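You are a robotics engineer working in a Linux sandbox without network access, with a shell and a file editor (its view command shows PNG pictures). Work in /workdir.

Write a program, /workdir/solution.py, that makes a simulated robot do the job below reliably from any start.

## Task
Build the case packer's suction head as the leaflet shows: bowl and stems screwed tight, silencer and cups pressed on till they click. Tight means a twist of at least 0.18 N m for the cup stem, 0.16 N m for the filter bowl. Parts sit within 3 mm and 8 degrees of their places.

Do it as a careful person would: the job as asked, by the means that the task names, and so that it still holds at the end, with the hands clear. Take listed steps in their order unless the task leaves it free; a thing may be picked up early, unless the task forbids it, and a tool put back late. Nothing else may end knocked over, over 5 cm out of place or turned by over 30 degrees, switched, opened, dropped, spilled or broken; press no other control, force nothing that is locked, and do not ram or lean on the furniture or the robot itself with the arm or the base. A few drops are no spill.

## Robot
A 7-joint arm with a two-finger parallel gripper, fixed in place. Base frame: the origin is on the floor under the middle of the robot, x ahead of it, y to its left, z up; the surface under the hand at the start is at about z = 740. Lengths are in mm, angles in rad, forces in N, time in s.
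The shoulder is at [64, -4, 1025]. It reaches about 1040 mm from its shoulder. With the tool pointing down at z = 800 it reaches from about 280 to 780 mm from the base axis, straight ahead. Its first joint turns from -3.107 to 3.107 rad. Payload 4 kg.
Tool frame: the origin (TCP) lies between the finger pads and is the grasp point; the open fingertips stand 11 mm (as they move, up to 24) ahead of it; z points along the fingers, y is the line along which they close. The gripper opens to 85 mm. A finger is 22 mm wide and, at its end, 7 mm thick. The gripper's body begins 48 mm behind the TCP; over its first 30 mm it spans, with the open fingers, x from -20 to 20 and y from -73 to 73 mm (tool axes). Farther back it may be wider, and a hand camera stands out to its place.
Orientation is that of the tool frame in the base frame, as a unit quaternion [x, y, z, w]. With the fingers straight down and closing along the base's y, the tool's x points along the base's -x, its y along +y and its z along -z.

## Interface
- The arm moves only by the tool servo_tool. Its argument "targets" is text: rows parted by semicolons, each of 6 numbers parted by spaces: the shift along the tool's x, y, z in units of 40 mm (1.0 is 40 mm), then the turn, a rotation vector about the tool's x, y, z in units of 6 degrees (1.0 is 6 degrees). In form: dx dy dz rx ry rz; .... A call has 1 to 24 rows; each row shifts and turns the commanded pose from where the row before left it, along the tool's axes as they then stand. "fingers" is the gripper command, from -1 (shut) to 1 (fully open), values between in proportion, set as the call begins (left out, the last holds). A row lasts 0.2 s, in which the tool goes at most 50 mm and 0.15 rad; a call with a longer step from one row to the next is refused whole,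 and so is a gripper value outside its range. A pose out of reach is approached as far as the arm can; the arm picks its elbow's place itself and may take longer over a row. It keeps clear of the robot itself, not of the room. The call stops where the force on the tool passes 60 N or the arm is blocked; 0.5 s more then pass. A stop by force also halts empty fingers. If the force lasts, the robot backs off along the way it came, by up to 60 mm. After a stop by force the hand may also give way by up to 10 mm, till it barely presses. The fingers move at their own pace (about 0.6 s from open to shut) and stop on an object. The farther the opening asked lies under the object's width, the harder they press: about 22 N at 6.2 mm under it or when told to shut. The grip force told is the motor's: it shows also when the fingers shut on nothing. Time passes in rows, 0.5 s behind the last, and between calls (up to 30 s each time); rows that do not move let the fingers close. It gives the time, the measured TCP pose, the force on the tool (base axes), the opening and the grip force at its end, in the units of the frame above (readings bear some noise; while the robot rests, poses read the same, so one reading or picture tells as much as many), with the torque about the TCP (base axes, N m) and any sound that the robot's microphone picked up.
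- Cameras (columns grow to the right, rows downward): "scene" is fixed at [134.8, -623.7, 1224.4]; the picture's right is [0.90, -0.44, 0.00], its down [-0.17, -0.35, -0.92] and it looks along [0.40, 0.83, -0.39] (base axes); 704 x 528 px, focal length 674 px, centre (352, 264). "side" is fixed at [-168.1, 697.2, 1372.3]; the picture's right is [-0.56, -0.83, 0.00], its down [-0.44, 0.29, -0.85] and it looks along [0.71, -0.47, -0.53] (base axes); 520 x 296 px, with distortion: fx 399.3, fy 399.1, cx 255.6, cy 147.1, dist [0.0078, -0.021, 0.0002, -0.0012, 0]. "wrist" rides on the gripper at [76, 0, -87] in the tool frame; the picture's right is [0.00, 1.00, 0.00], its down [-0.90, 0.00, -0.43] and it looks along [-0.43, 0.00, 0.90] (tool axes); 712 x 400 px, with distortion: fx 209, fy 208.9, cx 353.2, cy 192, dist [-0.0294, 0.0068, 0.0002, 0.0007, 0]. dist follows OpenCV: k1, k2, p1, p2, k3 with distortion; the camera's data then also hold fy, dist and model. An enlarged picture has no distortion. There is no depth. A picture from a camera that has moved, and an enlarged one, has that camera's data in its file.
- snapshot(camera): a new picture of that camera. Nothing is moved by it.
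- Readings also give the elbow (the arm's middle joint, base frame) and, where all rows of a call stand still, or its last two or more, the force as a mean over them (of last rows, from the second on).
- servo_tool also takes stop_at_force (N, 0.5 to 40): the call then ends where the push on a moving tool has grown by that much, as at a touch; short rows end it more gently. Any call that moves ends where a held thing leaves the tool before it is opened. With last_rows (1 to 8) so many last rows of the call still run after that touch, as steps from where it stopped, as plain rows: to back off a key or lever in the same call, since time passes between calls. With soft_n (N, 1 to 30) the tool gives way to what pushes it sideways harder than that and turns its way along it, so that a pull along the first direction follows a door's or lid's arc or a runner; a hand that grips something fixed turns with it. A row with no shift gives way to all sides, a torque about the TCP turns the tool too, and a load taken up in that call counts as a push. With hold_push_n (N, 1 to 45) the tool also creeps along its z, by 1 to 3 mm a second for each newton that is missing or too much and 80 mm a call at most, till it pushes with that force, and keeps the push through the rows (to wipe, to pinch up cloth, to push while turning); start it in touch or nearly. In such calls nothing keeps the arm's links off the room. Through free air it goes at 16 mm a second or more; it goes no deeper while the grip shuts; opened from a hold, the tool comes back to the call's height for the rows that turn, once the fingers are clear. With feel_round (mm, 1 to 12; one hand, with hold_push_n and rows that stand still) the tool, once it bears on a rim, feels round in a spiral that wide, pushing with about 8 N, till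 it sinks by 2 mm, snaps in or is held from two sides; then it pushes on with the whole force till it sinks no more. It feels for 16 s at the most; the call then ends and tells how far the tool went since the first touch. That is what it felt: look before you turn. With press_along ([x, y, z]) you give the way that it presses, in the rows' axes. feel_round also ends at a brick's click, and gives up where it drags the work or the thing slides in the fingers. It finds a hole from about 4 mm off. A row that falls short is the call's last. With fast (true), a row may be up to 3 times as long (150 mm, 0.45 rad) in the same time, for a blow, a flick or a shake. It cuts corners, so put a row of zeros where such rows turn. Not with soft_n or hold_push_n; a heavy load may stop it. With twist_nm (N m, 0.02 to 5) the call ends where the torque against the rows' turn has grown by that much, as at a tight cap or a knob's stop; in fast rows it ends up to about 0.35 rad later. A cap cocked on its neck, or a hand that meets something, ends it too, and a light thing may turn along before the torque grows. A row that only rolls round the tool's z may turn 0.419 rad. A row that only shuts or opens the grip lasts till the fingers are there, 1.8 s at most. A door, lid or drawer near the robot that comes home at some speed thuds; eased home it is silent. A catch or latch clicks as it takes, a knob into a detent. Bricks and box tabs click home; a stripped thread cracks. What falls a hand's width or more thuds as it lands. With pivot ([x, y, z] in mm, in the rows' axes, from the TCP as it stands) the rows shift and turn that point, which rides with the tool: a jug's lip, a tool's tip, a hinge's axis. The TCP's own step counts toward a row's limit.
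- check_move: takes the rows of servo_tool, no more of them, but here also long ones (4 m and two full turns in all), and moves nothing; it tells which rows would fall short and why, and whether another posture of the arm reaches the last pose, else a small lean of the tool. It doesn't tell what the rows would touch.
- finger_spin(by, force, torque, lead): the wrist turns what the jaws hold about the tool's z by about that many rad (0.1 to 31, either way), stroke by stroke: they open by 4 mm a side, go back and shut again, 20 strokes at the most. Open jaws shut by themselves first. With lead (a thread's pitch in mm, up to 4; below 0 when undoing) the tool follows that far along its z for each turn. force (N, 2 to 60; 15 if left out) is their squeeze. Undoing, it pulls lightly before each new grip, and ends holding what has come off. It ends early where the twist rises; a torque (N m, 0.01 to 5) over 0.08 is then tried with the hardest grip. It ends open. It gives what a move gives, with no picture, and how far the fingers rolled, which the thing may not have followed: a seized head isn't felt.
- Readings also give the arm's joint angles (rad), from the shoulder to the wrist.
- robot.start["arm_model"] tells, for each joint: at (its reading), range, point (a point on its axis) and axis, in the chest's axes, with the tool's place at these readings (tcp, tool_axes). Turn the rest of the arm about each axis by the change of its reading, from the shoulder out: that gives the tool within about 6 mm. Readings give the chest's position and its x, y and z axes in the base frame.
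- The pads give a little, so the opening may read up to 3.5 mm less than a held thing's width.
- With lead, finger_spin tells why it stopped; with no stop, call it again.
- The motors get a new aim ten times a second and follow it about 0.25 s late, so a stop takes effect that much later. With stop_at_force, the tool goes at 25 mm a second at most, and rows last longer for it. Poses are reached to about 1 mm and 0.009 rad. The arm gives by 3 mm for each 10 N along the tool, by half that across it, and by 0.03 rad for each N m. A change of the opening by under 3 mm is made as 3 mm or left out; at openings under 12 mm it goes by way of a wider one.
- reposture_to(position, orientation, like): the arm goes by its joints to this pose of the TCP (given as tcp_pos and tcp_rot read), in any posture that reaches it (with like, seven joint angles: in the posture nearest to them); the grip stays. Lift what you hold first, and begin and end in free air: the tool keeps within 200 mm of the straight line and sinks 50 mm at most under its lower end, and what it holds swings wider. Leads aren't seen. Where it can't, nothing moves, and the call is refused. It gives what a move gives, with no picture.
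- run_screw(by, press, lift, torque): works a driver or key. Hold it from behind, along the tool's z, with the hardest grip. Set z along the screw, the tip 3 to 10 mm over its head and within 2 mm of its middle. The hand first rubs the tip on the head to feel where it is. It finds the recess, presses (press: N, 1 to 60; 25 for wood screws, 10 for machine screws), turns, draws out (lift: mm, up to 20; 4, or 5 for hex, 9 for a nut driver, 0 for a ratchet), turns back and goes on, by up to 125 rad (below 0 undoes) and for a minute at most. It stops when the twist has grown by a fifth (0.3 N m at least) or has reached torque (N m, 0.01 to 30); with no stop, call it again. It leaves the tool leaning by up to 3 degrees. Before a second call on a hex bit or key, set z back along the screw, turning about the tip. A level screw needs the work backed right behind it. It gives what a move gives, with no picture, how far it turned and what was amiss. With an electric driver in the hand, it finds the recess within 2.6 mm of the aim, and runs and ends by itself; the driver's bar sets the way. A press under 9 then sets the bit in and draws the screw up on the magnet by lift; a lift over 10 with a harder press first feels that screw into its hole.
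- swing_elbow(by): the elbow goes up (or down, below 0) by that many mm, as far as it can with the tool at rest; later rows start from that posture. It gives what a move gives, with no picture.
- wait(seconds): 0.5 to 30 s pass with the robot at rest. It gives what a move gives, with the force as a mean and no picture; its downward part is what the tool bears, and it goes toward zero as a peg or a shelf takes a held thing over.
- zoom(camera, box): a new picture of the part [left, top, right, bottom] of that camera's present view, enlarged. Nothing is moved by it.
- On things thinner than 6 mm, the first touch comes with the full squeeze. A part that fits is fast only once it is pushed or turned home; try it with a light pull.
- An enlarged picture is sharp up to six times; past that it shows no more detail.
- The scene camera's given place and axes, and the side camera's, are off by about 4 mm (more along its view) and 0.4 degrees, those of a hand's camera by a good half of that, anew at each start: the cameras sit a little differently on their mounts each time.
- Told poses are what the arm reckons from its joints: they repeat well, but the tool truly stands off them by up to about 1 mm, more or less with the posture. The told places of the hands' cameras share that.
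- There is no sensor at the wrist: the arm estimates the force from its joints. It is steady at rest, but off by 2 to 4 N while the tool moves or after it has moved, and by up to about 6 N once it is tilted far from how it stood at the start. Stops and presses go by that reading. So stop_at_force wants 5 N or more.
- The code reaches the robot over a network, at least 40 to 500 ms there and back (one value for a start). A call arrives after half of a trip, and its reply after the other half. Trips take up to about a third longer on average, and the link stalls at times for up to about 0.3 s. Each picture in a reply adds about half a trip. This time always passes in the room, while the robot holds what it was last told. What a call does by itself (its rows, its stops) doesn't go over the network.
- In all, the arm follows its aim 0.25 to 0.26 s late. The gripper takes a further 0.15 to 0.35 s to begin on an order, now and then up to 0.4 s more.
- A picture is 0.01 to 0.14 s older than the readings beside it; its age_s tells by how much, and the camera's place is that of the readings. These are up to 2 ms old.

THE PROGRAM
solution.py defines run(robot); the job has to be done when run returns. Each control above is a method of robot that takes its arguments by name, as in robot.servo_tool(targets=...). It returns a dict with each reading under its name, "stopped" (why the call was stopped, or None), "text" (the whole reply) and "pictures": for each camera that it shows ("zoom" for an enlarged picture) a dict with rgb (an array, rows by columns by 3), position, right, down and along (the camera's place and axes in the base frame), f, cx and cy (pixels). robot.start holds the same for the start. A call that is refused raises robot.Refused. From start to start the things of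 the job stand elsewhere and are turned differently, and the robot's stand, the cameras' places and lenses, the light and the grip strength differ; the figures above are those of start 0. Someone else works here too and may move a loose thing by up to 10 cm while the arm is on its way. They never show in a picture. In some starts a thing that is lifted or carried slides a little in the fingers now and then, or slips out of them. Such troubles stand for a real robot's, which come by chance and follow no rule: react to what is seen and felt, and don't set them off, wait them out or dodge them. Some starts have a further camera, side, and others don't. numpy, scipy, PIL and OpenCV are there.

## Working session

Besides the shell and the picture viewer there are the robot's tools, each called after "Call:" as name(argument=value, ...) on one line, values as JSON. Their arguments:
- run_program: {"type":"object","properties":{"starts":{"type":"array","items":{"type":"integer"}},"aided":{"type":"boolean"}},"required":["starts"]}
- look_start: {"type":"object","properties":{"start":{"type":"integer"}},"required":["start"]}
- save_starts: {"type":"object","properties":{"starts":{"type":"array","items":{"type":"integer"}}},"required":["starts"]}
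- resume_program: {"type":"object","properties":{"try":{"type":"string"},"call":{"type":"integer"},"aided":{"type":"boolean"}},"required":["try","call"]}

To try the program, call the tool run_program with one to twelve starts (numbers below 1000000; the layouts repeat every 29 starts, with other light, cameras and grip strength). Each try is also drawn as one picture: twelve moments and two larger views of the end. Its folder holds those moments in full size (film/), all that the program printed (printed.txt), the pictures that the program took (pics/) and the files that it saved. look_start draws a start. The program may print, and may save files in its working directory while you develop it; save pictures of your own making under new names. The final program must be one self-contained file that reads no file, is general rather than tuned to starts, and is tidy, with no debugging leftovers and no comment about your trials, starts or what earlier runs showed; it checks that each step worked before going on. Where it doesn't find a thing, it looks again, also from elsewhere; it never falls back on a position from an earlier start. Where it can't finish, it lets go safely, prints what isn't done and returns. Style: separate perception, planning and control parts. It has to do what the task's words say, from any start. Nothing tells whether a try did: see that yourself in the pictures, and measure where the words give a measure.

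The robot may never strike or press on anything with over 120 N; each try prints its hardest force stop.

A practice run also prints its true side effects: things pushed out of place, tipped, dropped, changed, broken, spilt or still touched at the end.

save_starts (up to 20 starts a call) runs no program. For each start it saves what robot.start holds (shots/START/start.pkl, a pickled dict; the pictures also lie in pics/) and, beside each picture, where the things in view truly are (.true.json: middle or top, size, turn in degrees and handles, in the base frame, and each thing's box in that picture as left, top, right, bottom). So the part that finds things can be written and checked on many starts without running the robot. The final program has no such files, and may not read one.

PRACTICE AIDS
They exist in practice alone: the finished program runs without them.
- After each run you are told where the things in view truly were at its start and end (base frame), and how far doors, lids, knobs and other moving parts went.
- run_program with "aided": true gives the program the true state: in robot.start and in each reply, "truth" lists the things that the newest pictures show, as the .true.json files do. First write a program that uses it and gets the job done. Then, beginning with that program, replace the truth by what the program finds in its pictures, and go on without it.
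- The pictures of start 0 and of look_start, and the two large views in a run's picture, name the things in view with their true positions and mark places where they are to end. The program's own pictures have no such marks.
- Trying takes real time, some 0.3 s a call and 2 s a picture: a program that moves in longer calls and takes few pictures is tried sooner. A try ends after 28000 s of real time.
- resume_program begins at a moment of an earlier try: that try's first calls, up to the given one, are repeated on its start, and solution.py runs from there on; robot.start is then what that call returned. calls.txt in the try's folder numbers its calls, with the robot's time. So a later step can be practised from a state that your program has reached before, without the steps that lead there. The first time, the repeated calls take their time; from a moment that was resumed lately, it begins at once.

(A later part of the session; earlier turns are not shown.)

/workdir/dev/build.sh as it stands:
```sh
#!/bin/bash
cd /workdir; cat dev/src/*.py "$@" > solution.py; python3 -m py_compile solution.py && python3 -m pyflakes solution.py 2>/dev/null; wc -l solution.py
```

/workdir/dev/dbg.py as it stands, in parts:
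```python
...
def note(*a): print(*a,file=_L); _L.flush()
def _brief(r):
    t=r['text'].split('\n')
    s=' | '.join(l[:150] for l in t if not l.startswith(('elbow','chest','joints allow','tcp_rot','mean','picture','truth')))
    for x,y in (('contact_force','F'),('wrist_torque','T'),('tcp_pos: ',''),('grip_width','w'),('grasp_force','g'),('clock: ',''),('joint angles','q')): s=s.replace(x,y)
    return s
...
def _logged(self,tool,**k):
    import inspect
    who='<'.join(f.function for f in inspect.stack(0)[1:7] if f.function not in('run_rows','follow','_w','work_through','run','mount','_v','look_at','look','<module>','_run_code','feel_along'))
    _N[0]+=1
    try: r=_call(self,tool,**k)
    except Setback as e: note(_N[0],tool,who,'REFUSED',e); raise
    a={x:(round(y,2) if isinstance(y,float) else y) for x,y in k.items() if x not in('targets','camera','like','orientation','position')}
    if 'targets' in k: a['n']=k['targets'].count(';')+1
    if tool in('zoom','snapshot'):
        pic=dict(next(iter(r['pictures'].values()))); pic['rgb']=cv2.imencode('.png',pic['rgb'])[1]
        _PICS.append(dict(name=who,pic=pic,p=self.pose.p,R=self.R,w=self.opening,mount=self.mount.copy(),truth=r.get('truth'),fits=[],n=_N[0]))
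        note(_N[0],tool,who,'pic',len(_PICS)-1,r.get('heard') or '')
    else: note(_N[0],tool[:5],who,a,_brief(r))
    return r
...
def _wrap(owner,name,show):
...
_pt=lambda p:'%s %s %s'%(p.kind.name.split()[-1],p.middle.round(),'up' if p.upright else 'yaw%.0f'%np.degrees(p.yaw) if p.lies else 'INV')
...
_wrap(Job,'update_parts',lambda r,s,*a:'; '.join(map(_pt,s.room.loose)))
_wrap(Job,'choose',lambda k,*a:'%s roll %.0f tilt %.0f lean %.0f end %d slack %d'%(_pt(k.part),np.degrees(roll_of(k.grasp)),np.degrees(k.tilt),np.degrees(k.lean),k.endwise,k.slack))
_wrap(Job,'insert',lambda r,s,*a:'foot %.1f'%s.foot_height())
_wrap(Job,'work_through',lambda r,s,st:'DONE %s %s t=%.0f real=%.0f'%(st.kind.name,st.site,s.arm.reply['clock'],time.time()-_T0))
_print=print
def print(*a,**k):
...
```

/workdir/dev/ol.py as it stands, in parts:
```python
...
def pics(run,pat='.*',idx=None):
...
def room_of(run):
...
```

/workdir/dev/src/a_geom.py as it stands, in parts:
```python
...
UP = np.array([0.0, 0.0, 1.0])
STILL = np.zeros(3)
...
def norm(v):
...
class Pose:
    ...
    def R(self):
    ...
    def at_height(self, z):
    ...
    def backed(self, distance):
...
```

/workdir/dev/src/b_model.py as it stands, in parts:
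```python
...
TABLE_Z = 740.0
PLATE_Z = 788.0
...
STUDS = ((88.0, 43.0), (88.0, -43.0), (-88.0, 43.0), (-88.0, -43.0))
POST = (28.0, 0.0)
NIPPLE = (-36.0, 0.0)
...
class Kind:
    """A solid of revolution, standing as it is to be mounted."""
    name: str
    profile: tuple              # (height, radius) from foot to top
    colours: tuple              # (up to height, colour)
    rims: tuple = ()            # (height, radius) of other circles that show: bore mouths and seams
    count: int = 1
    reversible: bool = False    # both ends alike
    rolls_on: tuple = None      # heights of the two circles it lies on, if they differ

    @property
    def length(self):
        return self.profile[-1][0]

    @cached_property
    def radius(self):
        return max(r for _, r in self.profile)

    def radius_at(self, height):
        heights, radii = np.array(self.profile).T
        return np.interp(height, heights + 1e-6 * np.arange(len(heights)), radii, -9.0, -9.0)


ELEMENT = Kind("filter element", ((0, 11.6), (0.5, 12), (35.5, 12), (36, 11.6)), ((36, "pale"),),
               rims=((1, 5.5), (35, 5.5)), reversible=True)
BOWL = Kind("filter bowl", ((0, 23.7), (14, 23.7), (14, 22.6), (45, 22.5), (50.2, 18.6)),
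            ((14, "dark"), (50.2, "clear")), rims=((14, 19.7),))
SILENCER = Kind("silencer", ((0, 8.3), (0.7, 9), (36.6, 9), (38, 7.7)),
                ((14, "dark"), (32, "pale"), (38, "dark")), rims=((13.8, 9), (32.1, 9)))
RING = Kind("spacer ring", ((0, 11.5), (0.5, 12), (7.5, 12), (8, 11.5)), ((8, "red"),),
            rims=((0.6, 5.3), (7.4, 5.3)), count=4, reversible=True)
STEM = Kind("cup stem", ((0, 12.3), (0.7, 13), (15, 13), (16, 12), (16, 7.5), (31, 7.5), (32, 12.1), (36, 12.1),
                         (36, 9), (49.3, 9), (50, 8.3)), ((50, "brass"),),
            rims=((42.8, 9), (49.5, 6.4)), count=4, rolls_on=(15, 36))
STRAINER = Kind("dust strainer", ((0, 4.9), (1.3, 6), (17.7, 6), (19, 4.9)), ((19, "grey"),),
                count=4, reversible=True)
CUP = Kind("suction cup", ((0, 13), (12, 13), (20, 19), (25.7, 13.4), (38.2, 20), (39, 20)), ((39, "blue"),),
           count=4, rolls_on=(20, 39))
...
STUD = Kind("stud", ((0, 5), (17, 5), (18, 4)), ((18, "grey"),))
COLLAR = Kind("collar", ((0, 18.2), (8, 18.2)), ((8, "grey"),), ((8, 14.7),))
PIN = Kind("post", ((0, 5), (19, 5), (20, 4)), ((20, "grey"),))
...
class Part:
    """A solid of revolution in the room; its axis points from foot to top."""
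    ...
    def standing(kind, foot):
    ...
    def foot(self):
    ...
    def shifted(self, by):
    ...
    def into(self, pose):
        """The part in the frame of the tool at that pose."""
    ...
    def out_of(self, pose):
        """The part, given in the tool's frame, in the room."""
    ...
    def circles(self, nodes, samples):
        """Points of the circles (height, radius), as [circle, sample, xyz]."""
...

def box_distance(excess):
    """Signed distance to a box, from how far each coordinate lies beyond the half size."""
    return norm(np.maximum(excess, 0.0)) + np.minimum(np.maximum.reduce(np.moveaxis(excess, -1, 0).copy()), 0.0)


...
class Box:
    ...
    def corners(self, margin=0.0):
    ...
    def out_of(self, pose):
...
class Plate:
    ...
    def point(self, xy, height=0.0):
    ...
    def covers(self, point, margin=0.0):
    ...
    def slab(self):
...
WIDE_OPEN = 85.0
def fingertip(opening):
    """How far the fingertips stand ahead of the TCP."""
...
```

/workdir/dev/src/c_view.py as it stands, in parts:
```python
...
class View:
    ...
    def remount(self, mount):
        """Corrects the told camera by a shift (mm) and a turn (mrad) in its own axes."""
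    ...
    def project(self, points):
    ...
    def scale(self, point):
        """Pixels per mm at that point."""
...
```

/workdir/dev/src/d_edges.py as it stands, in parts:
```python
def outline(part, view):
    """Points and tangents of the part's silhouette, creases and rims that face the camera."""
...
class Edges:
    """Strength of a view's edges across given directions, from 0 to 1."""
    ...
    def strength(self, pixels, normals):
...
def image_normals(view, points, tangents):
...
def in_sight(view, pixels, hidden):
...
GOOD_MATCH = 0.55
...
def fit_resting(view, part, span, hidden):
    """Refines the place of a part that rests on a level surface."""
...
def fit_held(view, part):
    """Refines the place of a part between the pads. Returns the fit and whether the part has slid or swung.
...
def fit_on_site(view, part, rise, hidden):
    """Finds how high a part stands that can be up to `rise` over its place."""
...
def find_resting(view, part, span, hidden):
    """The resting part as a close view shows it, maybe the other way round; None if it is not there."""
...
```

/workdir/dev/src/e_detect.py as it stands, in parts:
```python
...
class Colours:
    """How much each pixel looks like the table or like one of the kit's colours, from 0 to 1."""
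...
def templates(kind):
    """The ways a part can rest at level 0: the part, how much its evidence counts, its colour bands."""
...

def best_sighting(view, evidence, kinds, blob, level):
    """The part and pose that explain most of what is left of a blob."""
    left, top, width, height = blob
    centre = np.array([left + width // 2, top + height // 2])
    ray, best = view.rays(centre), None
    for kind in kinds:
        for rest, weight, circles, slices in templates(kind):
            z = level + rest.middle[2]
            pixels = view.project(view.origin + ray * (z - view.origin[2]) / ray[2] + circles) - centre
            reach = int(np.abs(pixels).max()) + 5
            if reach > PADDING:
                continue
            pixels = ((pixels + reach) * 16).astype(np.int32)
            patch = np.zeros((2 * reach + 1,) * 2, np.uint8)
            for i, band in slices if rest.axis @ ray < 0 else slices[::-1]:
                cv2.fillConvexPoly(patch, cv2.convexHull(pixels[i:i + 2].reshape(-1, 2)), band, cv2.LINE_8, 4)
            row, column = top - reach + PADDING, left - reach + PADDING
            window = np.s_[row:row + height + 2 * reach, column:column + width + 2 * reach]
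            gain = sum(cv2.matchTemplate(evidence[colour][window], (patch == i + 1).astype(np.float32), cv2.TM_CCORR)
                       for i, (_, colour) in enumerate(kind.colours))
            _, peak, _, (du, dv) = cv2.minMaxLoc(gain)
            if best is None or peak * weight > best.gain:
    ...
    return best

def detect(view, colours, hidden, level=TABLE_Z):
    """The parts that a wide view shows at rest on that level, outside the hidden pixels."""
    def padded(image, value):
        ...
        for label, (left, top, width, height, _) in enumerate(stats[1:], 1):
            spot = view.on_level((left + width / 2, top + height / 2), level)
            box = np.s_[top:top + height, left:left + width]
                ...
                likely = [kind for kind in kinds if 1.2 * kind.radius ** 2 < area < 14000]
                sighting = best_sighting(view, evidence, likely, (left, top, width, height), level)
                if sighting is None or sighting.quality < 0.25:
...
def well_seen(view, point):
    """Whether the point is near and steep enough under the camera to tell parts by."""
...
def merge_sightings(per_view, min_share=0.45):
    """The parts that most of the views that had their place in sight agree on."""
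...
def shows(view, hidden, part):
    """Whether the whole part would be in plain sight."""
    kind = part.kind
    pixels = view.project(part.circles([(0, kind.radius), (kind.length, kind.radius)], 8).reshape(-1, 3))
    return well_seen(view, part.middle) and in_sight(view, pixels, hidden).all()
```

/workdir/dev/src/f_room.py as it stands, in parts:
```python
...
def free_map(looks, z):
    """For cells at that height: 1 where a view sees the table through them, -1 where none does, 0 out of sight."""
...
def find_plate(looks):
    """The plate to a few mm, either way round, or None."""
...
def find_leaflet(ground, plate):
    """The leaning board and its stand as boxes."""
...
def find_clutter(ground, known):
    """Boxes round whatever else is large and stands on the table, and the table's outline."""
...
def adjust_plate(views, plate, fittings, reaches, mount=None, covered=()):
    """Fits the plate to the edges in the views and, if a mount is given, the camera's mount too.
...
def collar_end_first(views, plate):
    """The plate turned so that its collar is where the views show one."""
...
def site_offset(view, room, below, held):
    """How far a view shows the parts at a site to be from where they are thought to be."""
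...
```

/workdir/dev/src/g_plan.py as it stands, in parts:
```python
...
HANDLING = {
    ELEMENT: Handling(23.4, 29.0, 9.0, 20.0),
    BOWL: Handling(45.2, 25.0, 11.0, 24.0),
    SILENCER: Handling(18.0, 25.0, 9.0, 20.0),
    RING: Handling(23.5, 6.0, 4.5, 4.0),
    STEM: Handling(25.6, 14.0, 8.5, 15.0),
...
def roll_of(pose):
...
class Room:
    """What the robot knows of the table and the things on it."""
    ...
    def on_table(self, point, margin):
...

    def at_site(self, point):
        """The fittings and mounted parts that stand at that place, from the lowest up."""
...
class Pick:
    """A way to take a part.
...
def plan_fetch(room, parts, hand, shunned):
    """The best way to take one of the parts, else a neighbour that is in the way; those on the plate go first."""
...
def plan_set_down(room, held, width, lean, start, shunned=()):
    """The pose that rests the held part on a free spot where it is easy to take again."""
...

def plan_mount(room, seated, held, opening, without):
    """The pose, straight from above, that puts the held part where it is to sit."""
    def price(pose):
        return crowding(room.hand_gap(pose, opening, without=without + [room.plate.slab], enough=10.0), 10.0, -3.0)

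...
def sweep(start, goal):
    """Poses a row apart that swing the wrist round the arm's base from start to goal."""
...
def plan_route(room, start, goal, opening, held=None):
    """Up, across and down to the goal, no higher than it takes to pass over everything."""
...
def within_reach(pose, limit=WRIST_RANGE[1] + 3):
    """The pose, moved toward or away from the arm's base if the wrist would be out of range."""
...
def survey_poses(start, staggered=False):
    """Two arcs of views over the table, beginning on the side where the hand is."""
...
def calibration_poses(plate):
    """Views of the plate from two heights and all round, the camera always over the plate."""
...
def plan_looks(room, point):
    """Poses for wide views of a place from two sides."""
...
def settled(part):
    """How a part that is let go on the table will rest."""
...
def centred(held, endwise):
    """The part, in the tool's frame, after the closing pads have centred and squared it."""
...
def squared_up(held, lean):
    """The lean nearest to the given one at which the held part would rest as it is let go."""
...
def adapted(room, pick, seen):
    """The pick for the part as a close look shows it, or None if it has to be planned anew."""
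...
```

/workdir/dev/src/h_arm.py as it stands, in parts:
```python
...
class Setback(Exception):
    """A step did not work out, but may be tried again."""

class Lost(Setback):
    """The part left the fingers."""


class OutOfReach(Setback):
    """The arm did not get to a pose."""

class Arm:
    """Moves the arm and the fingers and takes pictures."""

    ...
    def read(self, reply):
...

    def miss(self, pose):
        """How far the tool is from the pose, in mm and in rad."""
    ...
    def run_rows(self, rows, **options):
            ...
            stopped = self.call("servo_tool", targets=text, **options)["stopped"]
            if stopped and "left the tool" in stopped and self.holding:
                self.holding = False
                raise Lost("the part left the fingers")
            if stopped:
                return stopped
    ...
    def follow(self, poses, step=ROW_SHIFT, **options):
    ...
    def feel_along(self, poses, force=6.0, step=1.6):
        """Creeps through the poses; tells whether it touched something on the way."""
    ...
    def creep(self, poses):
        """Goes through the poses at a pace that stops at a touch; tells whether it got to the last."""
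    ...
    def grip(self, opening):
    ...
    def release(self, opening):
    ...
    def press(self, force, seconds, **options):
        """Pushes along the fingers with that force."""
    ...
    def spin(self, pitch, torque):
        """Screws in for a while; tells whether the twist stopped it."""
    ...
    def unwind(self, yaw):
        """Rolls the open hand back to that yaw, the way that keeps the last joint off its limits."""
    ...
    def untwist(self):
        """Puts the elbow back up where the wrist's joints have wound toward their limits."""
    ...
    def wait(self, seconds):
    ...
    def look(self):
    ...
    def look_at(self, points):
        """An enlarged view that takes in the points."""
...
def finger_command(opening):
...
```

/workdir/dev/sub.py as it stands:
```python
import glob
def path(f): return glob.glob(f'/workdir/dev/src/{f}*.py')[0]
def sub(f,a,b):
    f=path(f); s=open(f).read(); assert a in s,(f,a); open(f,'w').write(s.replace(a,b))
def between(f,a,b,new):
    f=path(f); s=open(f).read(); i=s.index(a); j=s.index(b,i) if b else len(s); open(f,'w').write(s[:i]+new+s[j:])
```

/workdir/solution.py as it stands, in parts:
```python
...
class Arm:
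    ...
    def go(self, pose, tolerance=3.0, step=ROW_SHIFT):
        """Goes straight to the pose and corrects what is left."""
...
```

```bash
cd /workdir; cat > dev/src/i_job.py <<'E'
# ======================================================================================
# The job
# ======================================================================================


@dataclass(frozen=True)
class Step:
    """One part to be mounted. Heights are those of its foot over the plate."""
    kind: Kind
    site: tuple
    entry: float        # where it first can meet what takes it
    rest: float         # where it comes to rest by itself
    seat: float         # where it ends
    pitch: float = 0.0  # of its thread
    clicks: bool = False

    @property
    def play(self):
        """How far over its resting height the part still counts as being on."""
        return max(2.0, 0.3 * (self.entry - self.rest))


STEPS = ([Step(ELEMENT, POST, 20.0, 0.0, 0.0),
          Step(BOWL, POST, 8.0, 6.5, 0.6, pitch=2.0),
          Step(SILENCER, NIPPLE, 20.0, 6.5, 6.0, clicks=True)]
         + [Step(RING, stud, 18.0, 0.0, 0.0) for stud in STUDS]
         + [Step(STEM, stud, 18.0, 14.3, 8.0, pitch=1.5) for stud in STUDS]
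         + [Step(STRAINER, stud, 58.0, 49.8, 49.8) for stud in STUDS]
         + [Step(CUP, stud, 58.0, 45.7, 44.5, clicks=True) for stud in STUDS])
TIGHTENING_TORQUES = (0.3, 0.3, 0.3, 0.3, 0.25, 0.25)
PRESSING_FORCES = (12.0, 22.0, 33.0)
TRIES_PER_STEP = 5


class Job:
    def __init__(self, robot):
        self.arm = Arm(robot)
        self.room = None
        self.held = None            # the part in the hand, in the tool's frame
        self.site_error = STILL     # where the present site was last seen, against the plate's model
        self.shunned = []
        self.done = []

    # ---- getting to know the table ---------------------------------------------------

    def survey(self):
        """Finds the plate, the furniture and the parts, and calibrates the camera on the plate."""
        looks = []
        for staggered in (False, True):
            for pose in survey_poses(self.arm.pose, staggered):
                self.arm.follow(sweep(self.arm.pose, pose), fingers=1.0)
                view = self.arm.look()
                looks.append((view, Colours(view)))
            plate = find_plate(looks)
            if plate:
                ground = free_map(looks, TABLE_Z)
                leaflet = find_leaflet(ground, plate)
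                clutter, table = find_clutter(ground, plate.boxes + leaflet)
                self.room = Room(plate, leaflet + clutter, table)
                if self.calibrate():
                    for view, _ in looks:
                        view.remount(self.arm.mount)
                    return self.update_parts(looks)
        raise Setback("the plate was not found")

    def view_plate(self, poses):
        views = []
        for pose in poses:
            self.travel(pose, tolerance=10.0, opening=WIDE_OPEN)
            views.append(self.arm.look_at(self.room.plate.slab.corners(14.0)))
        return views

    def calibrate(self):
        """Refines the plate's place and the camera's mount together; tells whether they fit."""
        views = self.view_plate(calibration_poses(self.room.plate))
        plate, mount, _ = adjust_plate(views, self.room.plate, (), (9, 6, 3, 1.5), self.arm.mount)
        plate = collar_end_first(views, plate)
        plate, mount, match = adjust_plate(views, plate, (STUD, COLLAR, PIN), (1.2, 0.8, 0.6), mount)
        if match > 0.5:
            self.room.plate, self.arm.mount = plate, mount
        return match > 0.5

    def update_parts(self, looks):
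        self.room.loose = loose_parts(looks, self.room)

    def look_from(self, poses):
        looks = []
        for pose in poses:
            self.travel(pose, tolerance=10.0, opening=WIDE_OPEN)
            view = self.arm.look()
            looks.append((view, Colours(view)))
        self.update_parts(looks)

    def look_around(self, point):
        self.look_from(plan_looks(self.room, point))

    def search_plate(self, kind):
        """Looks for a part that has fallen on the plate."""
        part = find_on_plate(self.view_plate(calibration_poses(self.room.plate)[::2]), self.room, kind)
        if part:
            self.room.add(part)

    def missing(self, kind):
        """How many more parts of that kind are needed than are known to lie about."""
        return kind.count - sum(thing.kind is kind for thing in self.done + self.room.loose)

    def choose(self, kind):
        """The easiest part of that kind and the way to take it; searches the table if there is none."""
        wanted = kind.count - sum(step.kind is kind for step in self.done)
        searches = [lambda: self.look_from(survey_poses(self.arm.pose)), lambda: self.search_plate(kind),
                    lambda: self.look_from(survey_poses(self.arm.pose, staggered=True))]
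        while True:
            parts = [part for part in self.room.loose if part.kind is kind]
            for candidates in (parts[:wanted], parts[wanted:]):
                pick = plan_fetch(self.room, candidates, self.arm.pose, self.shunned)
                if pick:
                    return pick
            if not searches:
                raise Failure(f"no {kind.name} was found within reach")
            searches.pop(0)()

    # ---- moving parts about ----------------------------------------------------------

    def travel(self, goal, tolerance=3.0, opening=None):
        arm = self.arm
        options = {} if opening is None else {"fingers": finger_command(opening)}
        for last_try in (False, True):
            route = plan_route(self.room, arm.pose, goal, max(opening or 0.0, arm.opening), self.held)
            try:
                return arm.travel(route, tolerance, **options)
            except OutOfReach:
                if last_try:
                    self.shunned.append(goal)
                    raise
                arm.follow([within_reach(arm.pose.at_height(max(arm.p[2], 960.0)), 660.0)])
                arm.untwist()

    def fetch(self, kind):
        """Ends with a part of that kind upright in the hand, taken straight from above."""
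        for _ in range(8):
            pick = self.close_in(self.choose(kind))
            if pick is None:
                continue
            steady = self.take(pick)
            if steady and pick.part.kind is kind and pick.ready_to_mount:
                return
            self.set_down(pick.lean)
        raise Setback(f"no {kind.name} could be taken")

    def close_in(self, pick):
        """Brings the hand before the part and looks; returns the pick for the part as it is, if that will do."""
        room, part = self.room, pick.part
        self.travel(pick.standoff, opening=pick.opening)
        view = self.arm.look_at(part.bounds(11.0))
        seen = find_resting(view, part, 7.0, view.hidden(room.in_front_of(part, view.origin), 1.5))
        room.remove(part)
        if seen is None:
            self.look_around(part.middle)
            return None
        pick = adapted(room, pick, seen)
        if pick is None:
            room.add(seen)
        return pick

    def reach(self, pick):
        """Puts the open fingers round the part."""
        arm, grasp = self.arm, pick.grasp
        way_in = (grasp.p - arm.p) @ grasp.R[:, 2]
        if not arm.creep([grasp.backed(way_in - 3), grasp]):
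            arm.follow([pick.standoff], 25.0)
            self.shunned.append(grasp)
            raise Setback("the fingers met something")

    def take(self, pick):
        """Grips the part and lifts it; tells whether it sits in the fingers as it was gripped."""
        arm = self.arm
        self.reach(pick)
        arm.grip(HANDLING[pick.part.kind].squeeze)
        if not pick.width - 4.5 < arm.opening < pick.width + 3.0:
            arm.release(pick.opening)
            arm.follow([pick.standoff], 25.0)
            raise Setback(f"the fingers did not close on the {pick.part.kind.name}")
        self.held, arm.holding = centred(pick.part.into(arm.pose), pick.endwise), True
        arm.follow([pick.standoff], 25.0)
        return self.measure_held()[1]

    def measure_held(self, view=None):
        """Updates how the part sits in the fingers; tells whether it was seen and whether it is steady."""
        view = view or self.arm.look_at(self.held.out_of(self.arm.pose).bounds(10.0))
        fit, moved = fit_held(view, self.held.out_of(view.pose))
        seen = fit.match > GOOD_MATCH
        if seen:
            self.held = fit.part.into(view.pose)
        return seen, seen and not moved

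    def set_down(self, lean):
        """Rests the held part on a free spot of the table and lets go."""
        arm = self.arm
        for _ in range(2):
            lean = squared_up(self.held, lean)
            pose = plan_set_down(self.room, self.held, arm.opening, lean, arm.pose, self.shunned)
            if pose is None:
                raise Setback("there is no free spot on the table")
            self.travel(pose.shifted(30 * UP))
            seen, steady = self.measure_held()
            if steady or not seen:
                break
        pose = pose.shifted((TABLE_Z - self.held.out_of(pose).bottom) * UP)
        if seen and not arm.creep([pose.shifted(8 * UP)]):
            arm.follow([pose.shifted(60 * UP)])
            self.shunned.append(pose)
            raise Setback("the spot on the table is not free")
        arm.feel_along([pose.shifted((-4 if seen else -30) * UP)], step=1.2)
        self.let_go()

    def let_go(self):
        """Opens the fingers on a part that rests and draws them clear of it."""
        arm, held = self.arm, self.held
        self.held = None
        self.room.add(settled(held.out_of(arm.pose)))
        arm.release(max(arm.opening, 2 * held.kind.radius) + 12)
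        arm.follow([arm.pose.backed(fingertip(arm.opening) - held.bounds(0.0)[:, 2].min() + 12)], 25.0)

    # ---- mounting --------------------------------------------------------------------

    def mount(self, step):
        """Takes a part to its place and makes it fast."""
        self.fetch(step.kind)
        self.insert(step, self.align(step))
        self.fasten(step)

    def fasten(self, step):
        if step.pitch:
            self.screw(step)
        elif step.clicks:
            self.click(step)
        self.confirm(step)

    def seated(self, step):
        return Part.standing(step.kind, self.room.plate.point(step.site, step.seat))

    def top_of_site(self, step):
        """The height over the plate of the highest thing at the step's site."""
        return max(part.top[2] for part in self.room.at_site(self.seated(step).foot)) - PLATE_Z

    def mounting_pose(self, step, held):
        pose = plan_mount(self.room, self.seated(step), held, 2 * step.kind.radius + 10)
        if pose is None:
            raise Failure(f"the {step.kind.name}'s place is out of reach")
        return pose

    def align(self, step):
        """Holds the part over its place, measures both and returns the tool's pose for the seated part."""
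        arm, room, seated = self.arm, self.room, self.seated(step)
        pose, below = self.mounting_pose(step, self.held), room.at_site(seated.foot)
        self.travel(pose.shifted((self.top_of_site(step) + 2 * step.kind.radius + 16 - step.seat) * UP))
        view = arm.look_at(np.vstack([self.held.out_of(arm.pose).bounds(6.0)] + [part.bounds(14.0) for part in below]))
        if not self.measure_held(view)[1]:
            raise Setback(f"the {step.kind.name} has moved in the fingers")
        self.site_error = site_offset(view, room, below, self.held.out_of(view.pose))
        return pose.shifted(seated.foot + self.site_error - self.held.out_of(pose).foot)

    def foot_height(self):
        return self.held.out_of(self.arm.pose).foot[2] - PLATE_Z

    def insert(self, step, pose):
        """Lowers the held part until it rests where it should."""
        def at(height):
            return pose.shifted((height - step.seat) * UP)

        def is_on():
            return self.foot_height() < step.rest + step.play

        arm, top = self.arm, self.top_of_site(step)
        arm.sounds.clear()
        if arm.creep([at(top + 16), at(top + 8)]):
            arm.feel_along([at(top + 5), at(step.rest - 2.0)])
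            if not is_on() and self.foot_height() < top + 3:
                arm.press(8.0, 1.0, feel_round=3.0)
            if not is_on():
                arm.feel_along([arm.pose.at_height(at(step.rest - 2.0).p[2])])
        if not is_on():
            arm.follow([arm.pose.at_height(max(arm.p[2] + 10, at(top + 15).p[2]))], 8.0)
            raise Setback(f"the {step.kind.name} did not go on")

    def screw(self, step):
        """Turns the part until the twist has risen to the torque."""
        arm, yaw = self.arm, self.arm.pose.yaw
        self.held = None
        tight = any(arm.spin(step.pitch, torque) for torque in TIGHTENING_TORQUES)
        arm.unwind(yaw)
        if not tight:
            raise Setback(f"the {step.kind.name} did not come tight")

    def click(self, step):
        """Presses the part on until it clicks."""
        arm = self.arm
        if HANDLING[step.kind].squeeze:
            arm.grip(0.0)
        for force in PRESSING_FORCES:
            if not arm.latched:
                arm.press(force, 1.6, soft_n=2.0)
        if not arm.latched:
            if HANDLING[step.kind].squeeze:
                arm.grip(HANDLING[step.kind].squeeze)
            arm.follow([arm.pose.shifted(45 * UP)], 4.0)
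            raise Setback(f"the {step.kind.name} did not click")

    def examine(self, step, rise):
        """The step's part as it stands on its site, up to `rise` over its seat; None if it is not there."""
        seated = self.seated(step).shifted(self.site_error)
        view = self.arm.look_at(np.vstack([seated.bounds(8.0), seated.shifted(rise * UP).bounds(8.0)]))
        fit = fit_on_site(view, seated, rise, view.hidden(margin=1.5))
        return fit.part if fit.match > GOOD_MATCH and norm((fit.part.middle - seated.middle)[:2]) < 4.5 else None

    def is_down(self, step, part):
        return part is not None and part.foot[2] - PLATE_Z < step.seat + (2.0 if step.pitch else 4.0)

    def confirm(self, step):
        """Lets go, draws back and looks whether the part sits at its place."""
        arm = self.arm
        self.held = None
        arm.release(2 * step.kind.radius + 9)
        arm.follow([arm.pose.at_height(self.seated(step).top[2] + 45)], 25.0)
        if not self.is_down(step, self.examine(step, 8.0)):
            raise Setback(f"the {step.kind.name} is not at its place")

    # ---- after a setback -------------------------------------------------------------

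    def revisit(self, step):
        """Looks at the step's site with the empty hand; returns the part that stands there, if any."""
        seated, rise = self.seated(step), self.top_of_site(step) - step.seat
        pose = self.mounting_pose(step, seated.into(Pick(seated, 0.0, 0.0, 0.0).grasp))
        self.travel(pose.at_height(seated.top[2] + rise + 45), opening=2 * step.kind.radius + 20)
        return self.examine(step, rise)

    def resume(self, step):
        """Empties the hand, finds out where the part is and goes on from there."""
        arm, room, place = self.arm, self.room, self.arm.p
        if arm.holding:
            self.set_down(0.0)
        else:
            self.held = None
            arm.wait(1.5)
        at_plate = room.plate.covers(place, 60.0)
        part = self.revisit(step) if at_plate else None
        if part is None:
            self.look_around(place)
            if at_plate and self.missing(step.kind) > 0:
                self.search_plate(step.kind)
        elif step.pitch and part.foot[2] - PLATE_Z < step.rest + step.play:
            self.reach(Pick(part, arm.pose.yaw, 0.0, 0.0, slack=10.0))
            return self.fasten(step)
        elif self.is_down(step, part) and (arm.latched or not step.clicks):
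            return None
        else:
            room.add(part)
        return self.mount(step)

    # ---- the whole job ---------------------------------------------------------------

    def work_through(self, step):
        self.arm.sounds.clear()
        self.site_error = STILL
        for attempt in [self.mount] + [self.resume] * (TRIES_PER_STEP - 1):
            try:
                attempt(step)
            except Setback as setback:
                print(f"Setback: {setback}.")
            else:
                self.room.mounted.append(self.seated(step))
                self.done.append(step)
                return
        raise Failure(f"the {step.kind.name} could not be mounted")

    def run(self):
        try:
            self.survey()
            for step in STEPS:
                self.work_through(step)
        except (Setback, Failure) as reason:
            print(f"Stopped: {reason}.")
        self.withdraw()
        undone = [step.kind.name for step in STEPS[len(self.done):]]
        print("Not mounted: " + ", ".join(undone) + "." if undone else "The suction head is built.")

    def withdraw(self):
        """Puts down what is held and takes the hand away."""
        try:
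            if self.arm.holding:
                self.set_down(0.0)
            self.arm.follow([self.arm.pose.at_height(max(self.arm.p[2], 940.0))])
            self.arm.follow([within_reach(self.arm.pose.at_height(1000.0), 560.0)])
        except Setback as setback:
            print(f"While withdrawing: {setback}.")


def run(robot):
    Job(robot).run()
E
python3 - <<'E'
import sys; sys.path.insert(0,'dev')
from sub import *
sub('h','''class Lost(Setback):
    """The part left the fingers."""


''','')
sub('h','''class Arm:
''','''class Failure(Exception):
    """The job can't go on."""


class Arm:
''')
sub('h','''            if stopped and "left the tool" in stopped and self.holding:
                self.holding = False
                raise Lost("the part left the fingers")
''','''            if self.holding and ("left the tool" in (stopped or "") or self.opening < 5.0):
                self.holding = False
                raise Setback("the part left the fingers")
''')
sub('h','''    def miss(self''','''    @property
    def latched(self):
        """Whether a push fit has been heard to click home, and not to come off since."""
        heard = " ".join(self.sounds)
        return heard.rfind("snap") > heard.rfind("pop")

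    def miss(self''')
sub('b','''    @property
    def yaw(self):''','''    @property
    def top(self):
        return self.at(self.kind.length)

    @property
    def yaw(self):''')
sub('b','''

def box_distance''','''
    def bounds(self, margin):
        """Points that enclose the part with a margin."""
        radius = self.kind.radius + margin
        return self.circles([(-margin / 2, radius), (self.kind.length + margin / 2, radius)], 8).reshape(-1, 3)


def box_distance''')
sub('e','''    kind = part.kind
    pixels = view.project(part.circles([(0, kind.radius), (kind.length, kind.radius)], 8).reshape(-1, 3))
    return well_seen(view, part.middle) and in_sight(view, pixels, hidden).all()
''','''    return well_seen(view, part.middle) and in_sight(view, view.project(part.bounds(0.0)), hidden).all()


def loose_parts(looks, room):
    """The loose parts: as the views show them, and as they were known where the views don't."""
    per_view = []
    for view, colours in looks:
        hidden = colours.hand | view.hidden(room.fixed, 3.5)
        per_view.append((view, hidden, [s for s in detect(view, colours, hidden) if room.on_table(s.part.middle, 10)]))
    found = merge_sightings(per_view)
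    return found + [part for part in room.loose
                    if not any(shows(view, hidden, part) for view, hidden, _ in per_view)
                    and all(norm(part.middle - new.middle) > 20 for new in found)]


def find_on_plate(views, room, kind):
    """A part of that kind that rests on the plate, told by its outline alone; or None."""
    masks = [view.hidden(room.plate.fittings + room.mounted, 1.0) for view in views]
    spots = [room.plate.point((x, y)) for x in np.arange(-100, 101, 20) for y in np.arange(-50, 51, 20)]
    guesses = [guess for view, hidden in zip(views, masks) for guess in scan(view, kind, spots, 10.0, hidden)[:6]]
    best, best_match = None, 0.7
    for guess in guesses:
        fits = [fit_resting(view, guess, 4.0, hidden) for view, hidden in zip(views, masks)]
        fits = [fit for fit in fits if fit.seen > 0.4]
        part = replace(fits[0].part, middle=np.mean([fit.part.middle for fit in fits], 0)) if fits else guess
        match = sum(fit.match * fit.seen for fit in fits) / max(sum(fit.seen for fit in fits), 1.0)
        if match > best_match and max(norm(fit.part.middle - part.middle) for fit in fits) < 3.0:
            best, best_match = part, match
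    return best


def scan(view, kind, spots, span, hidden):
    """The part's best pose round each spot that it could rest on, the best first."""
    edges, results = Edges(view, 0.8 * view.scale(spots[0])), []
    steps = np.arange(-span, span, 2.0)
    shifts = np.stack([*np.meshgrid(steps, steps), np.zeros((len(steps),) * 2)], -1).reshape(-1, 3)
    for spot in spots:
        options = []
        for rest, *_ in templates(kind):
            part = rest.shifted(spot)
            points, tangents, _ = (column[::3] for column in outline(part, view))
            pixels, normals = view.project(points + shifts[:, None]), image_normals(view, points, tangents)[1]
            score = np.where(in_sight(view, pixels, hidden), edges.strength(pixels, normals), 0.1).mean(1)
            options.append((score.max(), part.shifted(shifts[np.argmax(score)])))
        results.append(max(options, key=lambda option: option[0]))
    return [part for _, part in sorted(results, key=lambda result: -result[0])]
''')
sub('e','def detect(view, colours, hidden, level=TABLE_Z):\n    """The parts that a wide view shows at rest on that level,','def detect(view, colours, hidden):\n    """The parts that a wide view shows at rest on the table,')
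sub('e','def best_sighting(view, evidence, kinds, blob, level):','def best_sighting(view, evidence, kinds, blob):')
sub('e','z = level + rest.middle[2]','z = TABLE_Z + rest.middle[2]')
sub('e','top + height / 2), level)','top + height / 2), TABLE_Z)')
sub('e','(left, top, width, height), level)','(left, top, width, height))')
sub('g','''    def at_site(self''','''    def add(self, part):
        self.remove(part)
        self.loose.insert(0, part)

    def remove(self, part):
        self.loose = [other for other in self.loose if norm(other.middle - part.middle) > 6]

    def in_front_of(self, part, eye):
        """The known things that may hide some of a loose part from there."""
        support = self.support(part)
        upright = [thing for thing in self.plate.fittings + self.mounted
                   if not support or norm((thing.middle - eye)[:2]) < norm((part.middle - eye)[:2])]
        return [thing for thing in [self.plate.slab] + upright if thing not in support]

    def at_site(self''')
sub('g','''def plan_mount(room, seated, held, opening, without):''','''def plan_mount(room, seated, held, opening):''')
sub('g','without=without + [room.plate.slab], enough=10.0','without=room.support(seated), enough=10.0')
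s=open('dev/dbg.py').read()
s=s.replace("_wrap(Job,'choose',lambda k,*a:'%s roll %.0f tilt %.0f lean %.0f end %d slack %d'%(_pt(k.part),np.degrees(roll_of(k.grasp)),np.degrees(k.tilt),np.degrees(k.lean),k.endwise,k.slack))",
"_wrap(Job,'choose',lambda k,*a:'%s roll %.0f tilt %.0f lean %.0f end %d slack %d aside %d'%(_pt(k.part),np.degrees(roll_of(k.grasp)),np.degrees(k.tilt),np.degrees(k.lean),k.endwise,k.slack,k.aside))\n_wrap(Job,'measure_held',lambda r,s,*a:'%s held %s %s'%(r,s.held.middle,s.held.axis))\n_wrap(Job,'examine',lambda r,s,st,*a:r and 'rise %.1f'%(r.foot[2]-PLATE_Z-st.seat))\n_wrap(None,'find_on_plate',lambda r,*a:r and _pt(r))")
s=s.replace("s.arm.reply['clock']","s.arm.reply['clock']").replace("    a={x:","    if 'tcp_pos' in r: self.reply=r\n    a={x:")
s=s.replace("'_run_code','feel_along')","'_run_code','feel_along','<genexpr>','<lambda>')")
s=s.replace("def _brief(r):\n    t=r['text'].split('\\n')","def _brief(r):\n    t=r['text'].split('\\n')")
open('dev/dbg.py','w').write(s)
E
sed -i 's/^def find_on_plate/def find_on_plate/' dev/src/e_detect.py; dev/build.sh dev/dbg.py
cat > /tmp/t.py <<'E'
exec(open('/workdir/dev/ol.py').read())
for s in range(2):
    room,mount=room_of(f'016_start{s}')
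    V=pics(f'016_start{s}','calibrate')[::2]
    for v in V: v.remount(mount)
    for k in (STRAINER,RING,SILENCER,ELEMENT):
        t=time.time(); r=find_on_plate(V,room,k); print(s,k.name,r and (r.middle,r.axis),'%.1fs'%(time.time()-t))
E
python3 /tmp/t.py
```

```text
2103 solution.py
0 dust strainer None 16.9s
0 spacer ring None 14.4s
0 silencer None 31.2s
0 filter element None 17.0s
1 dust strainer None 8.5s
1 spacer ring None 13.1s
1 silencer None 28.6s
1 filter element None 17.7s
```

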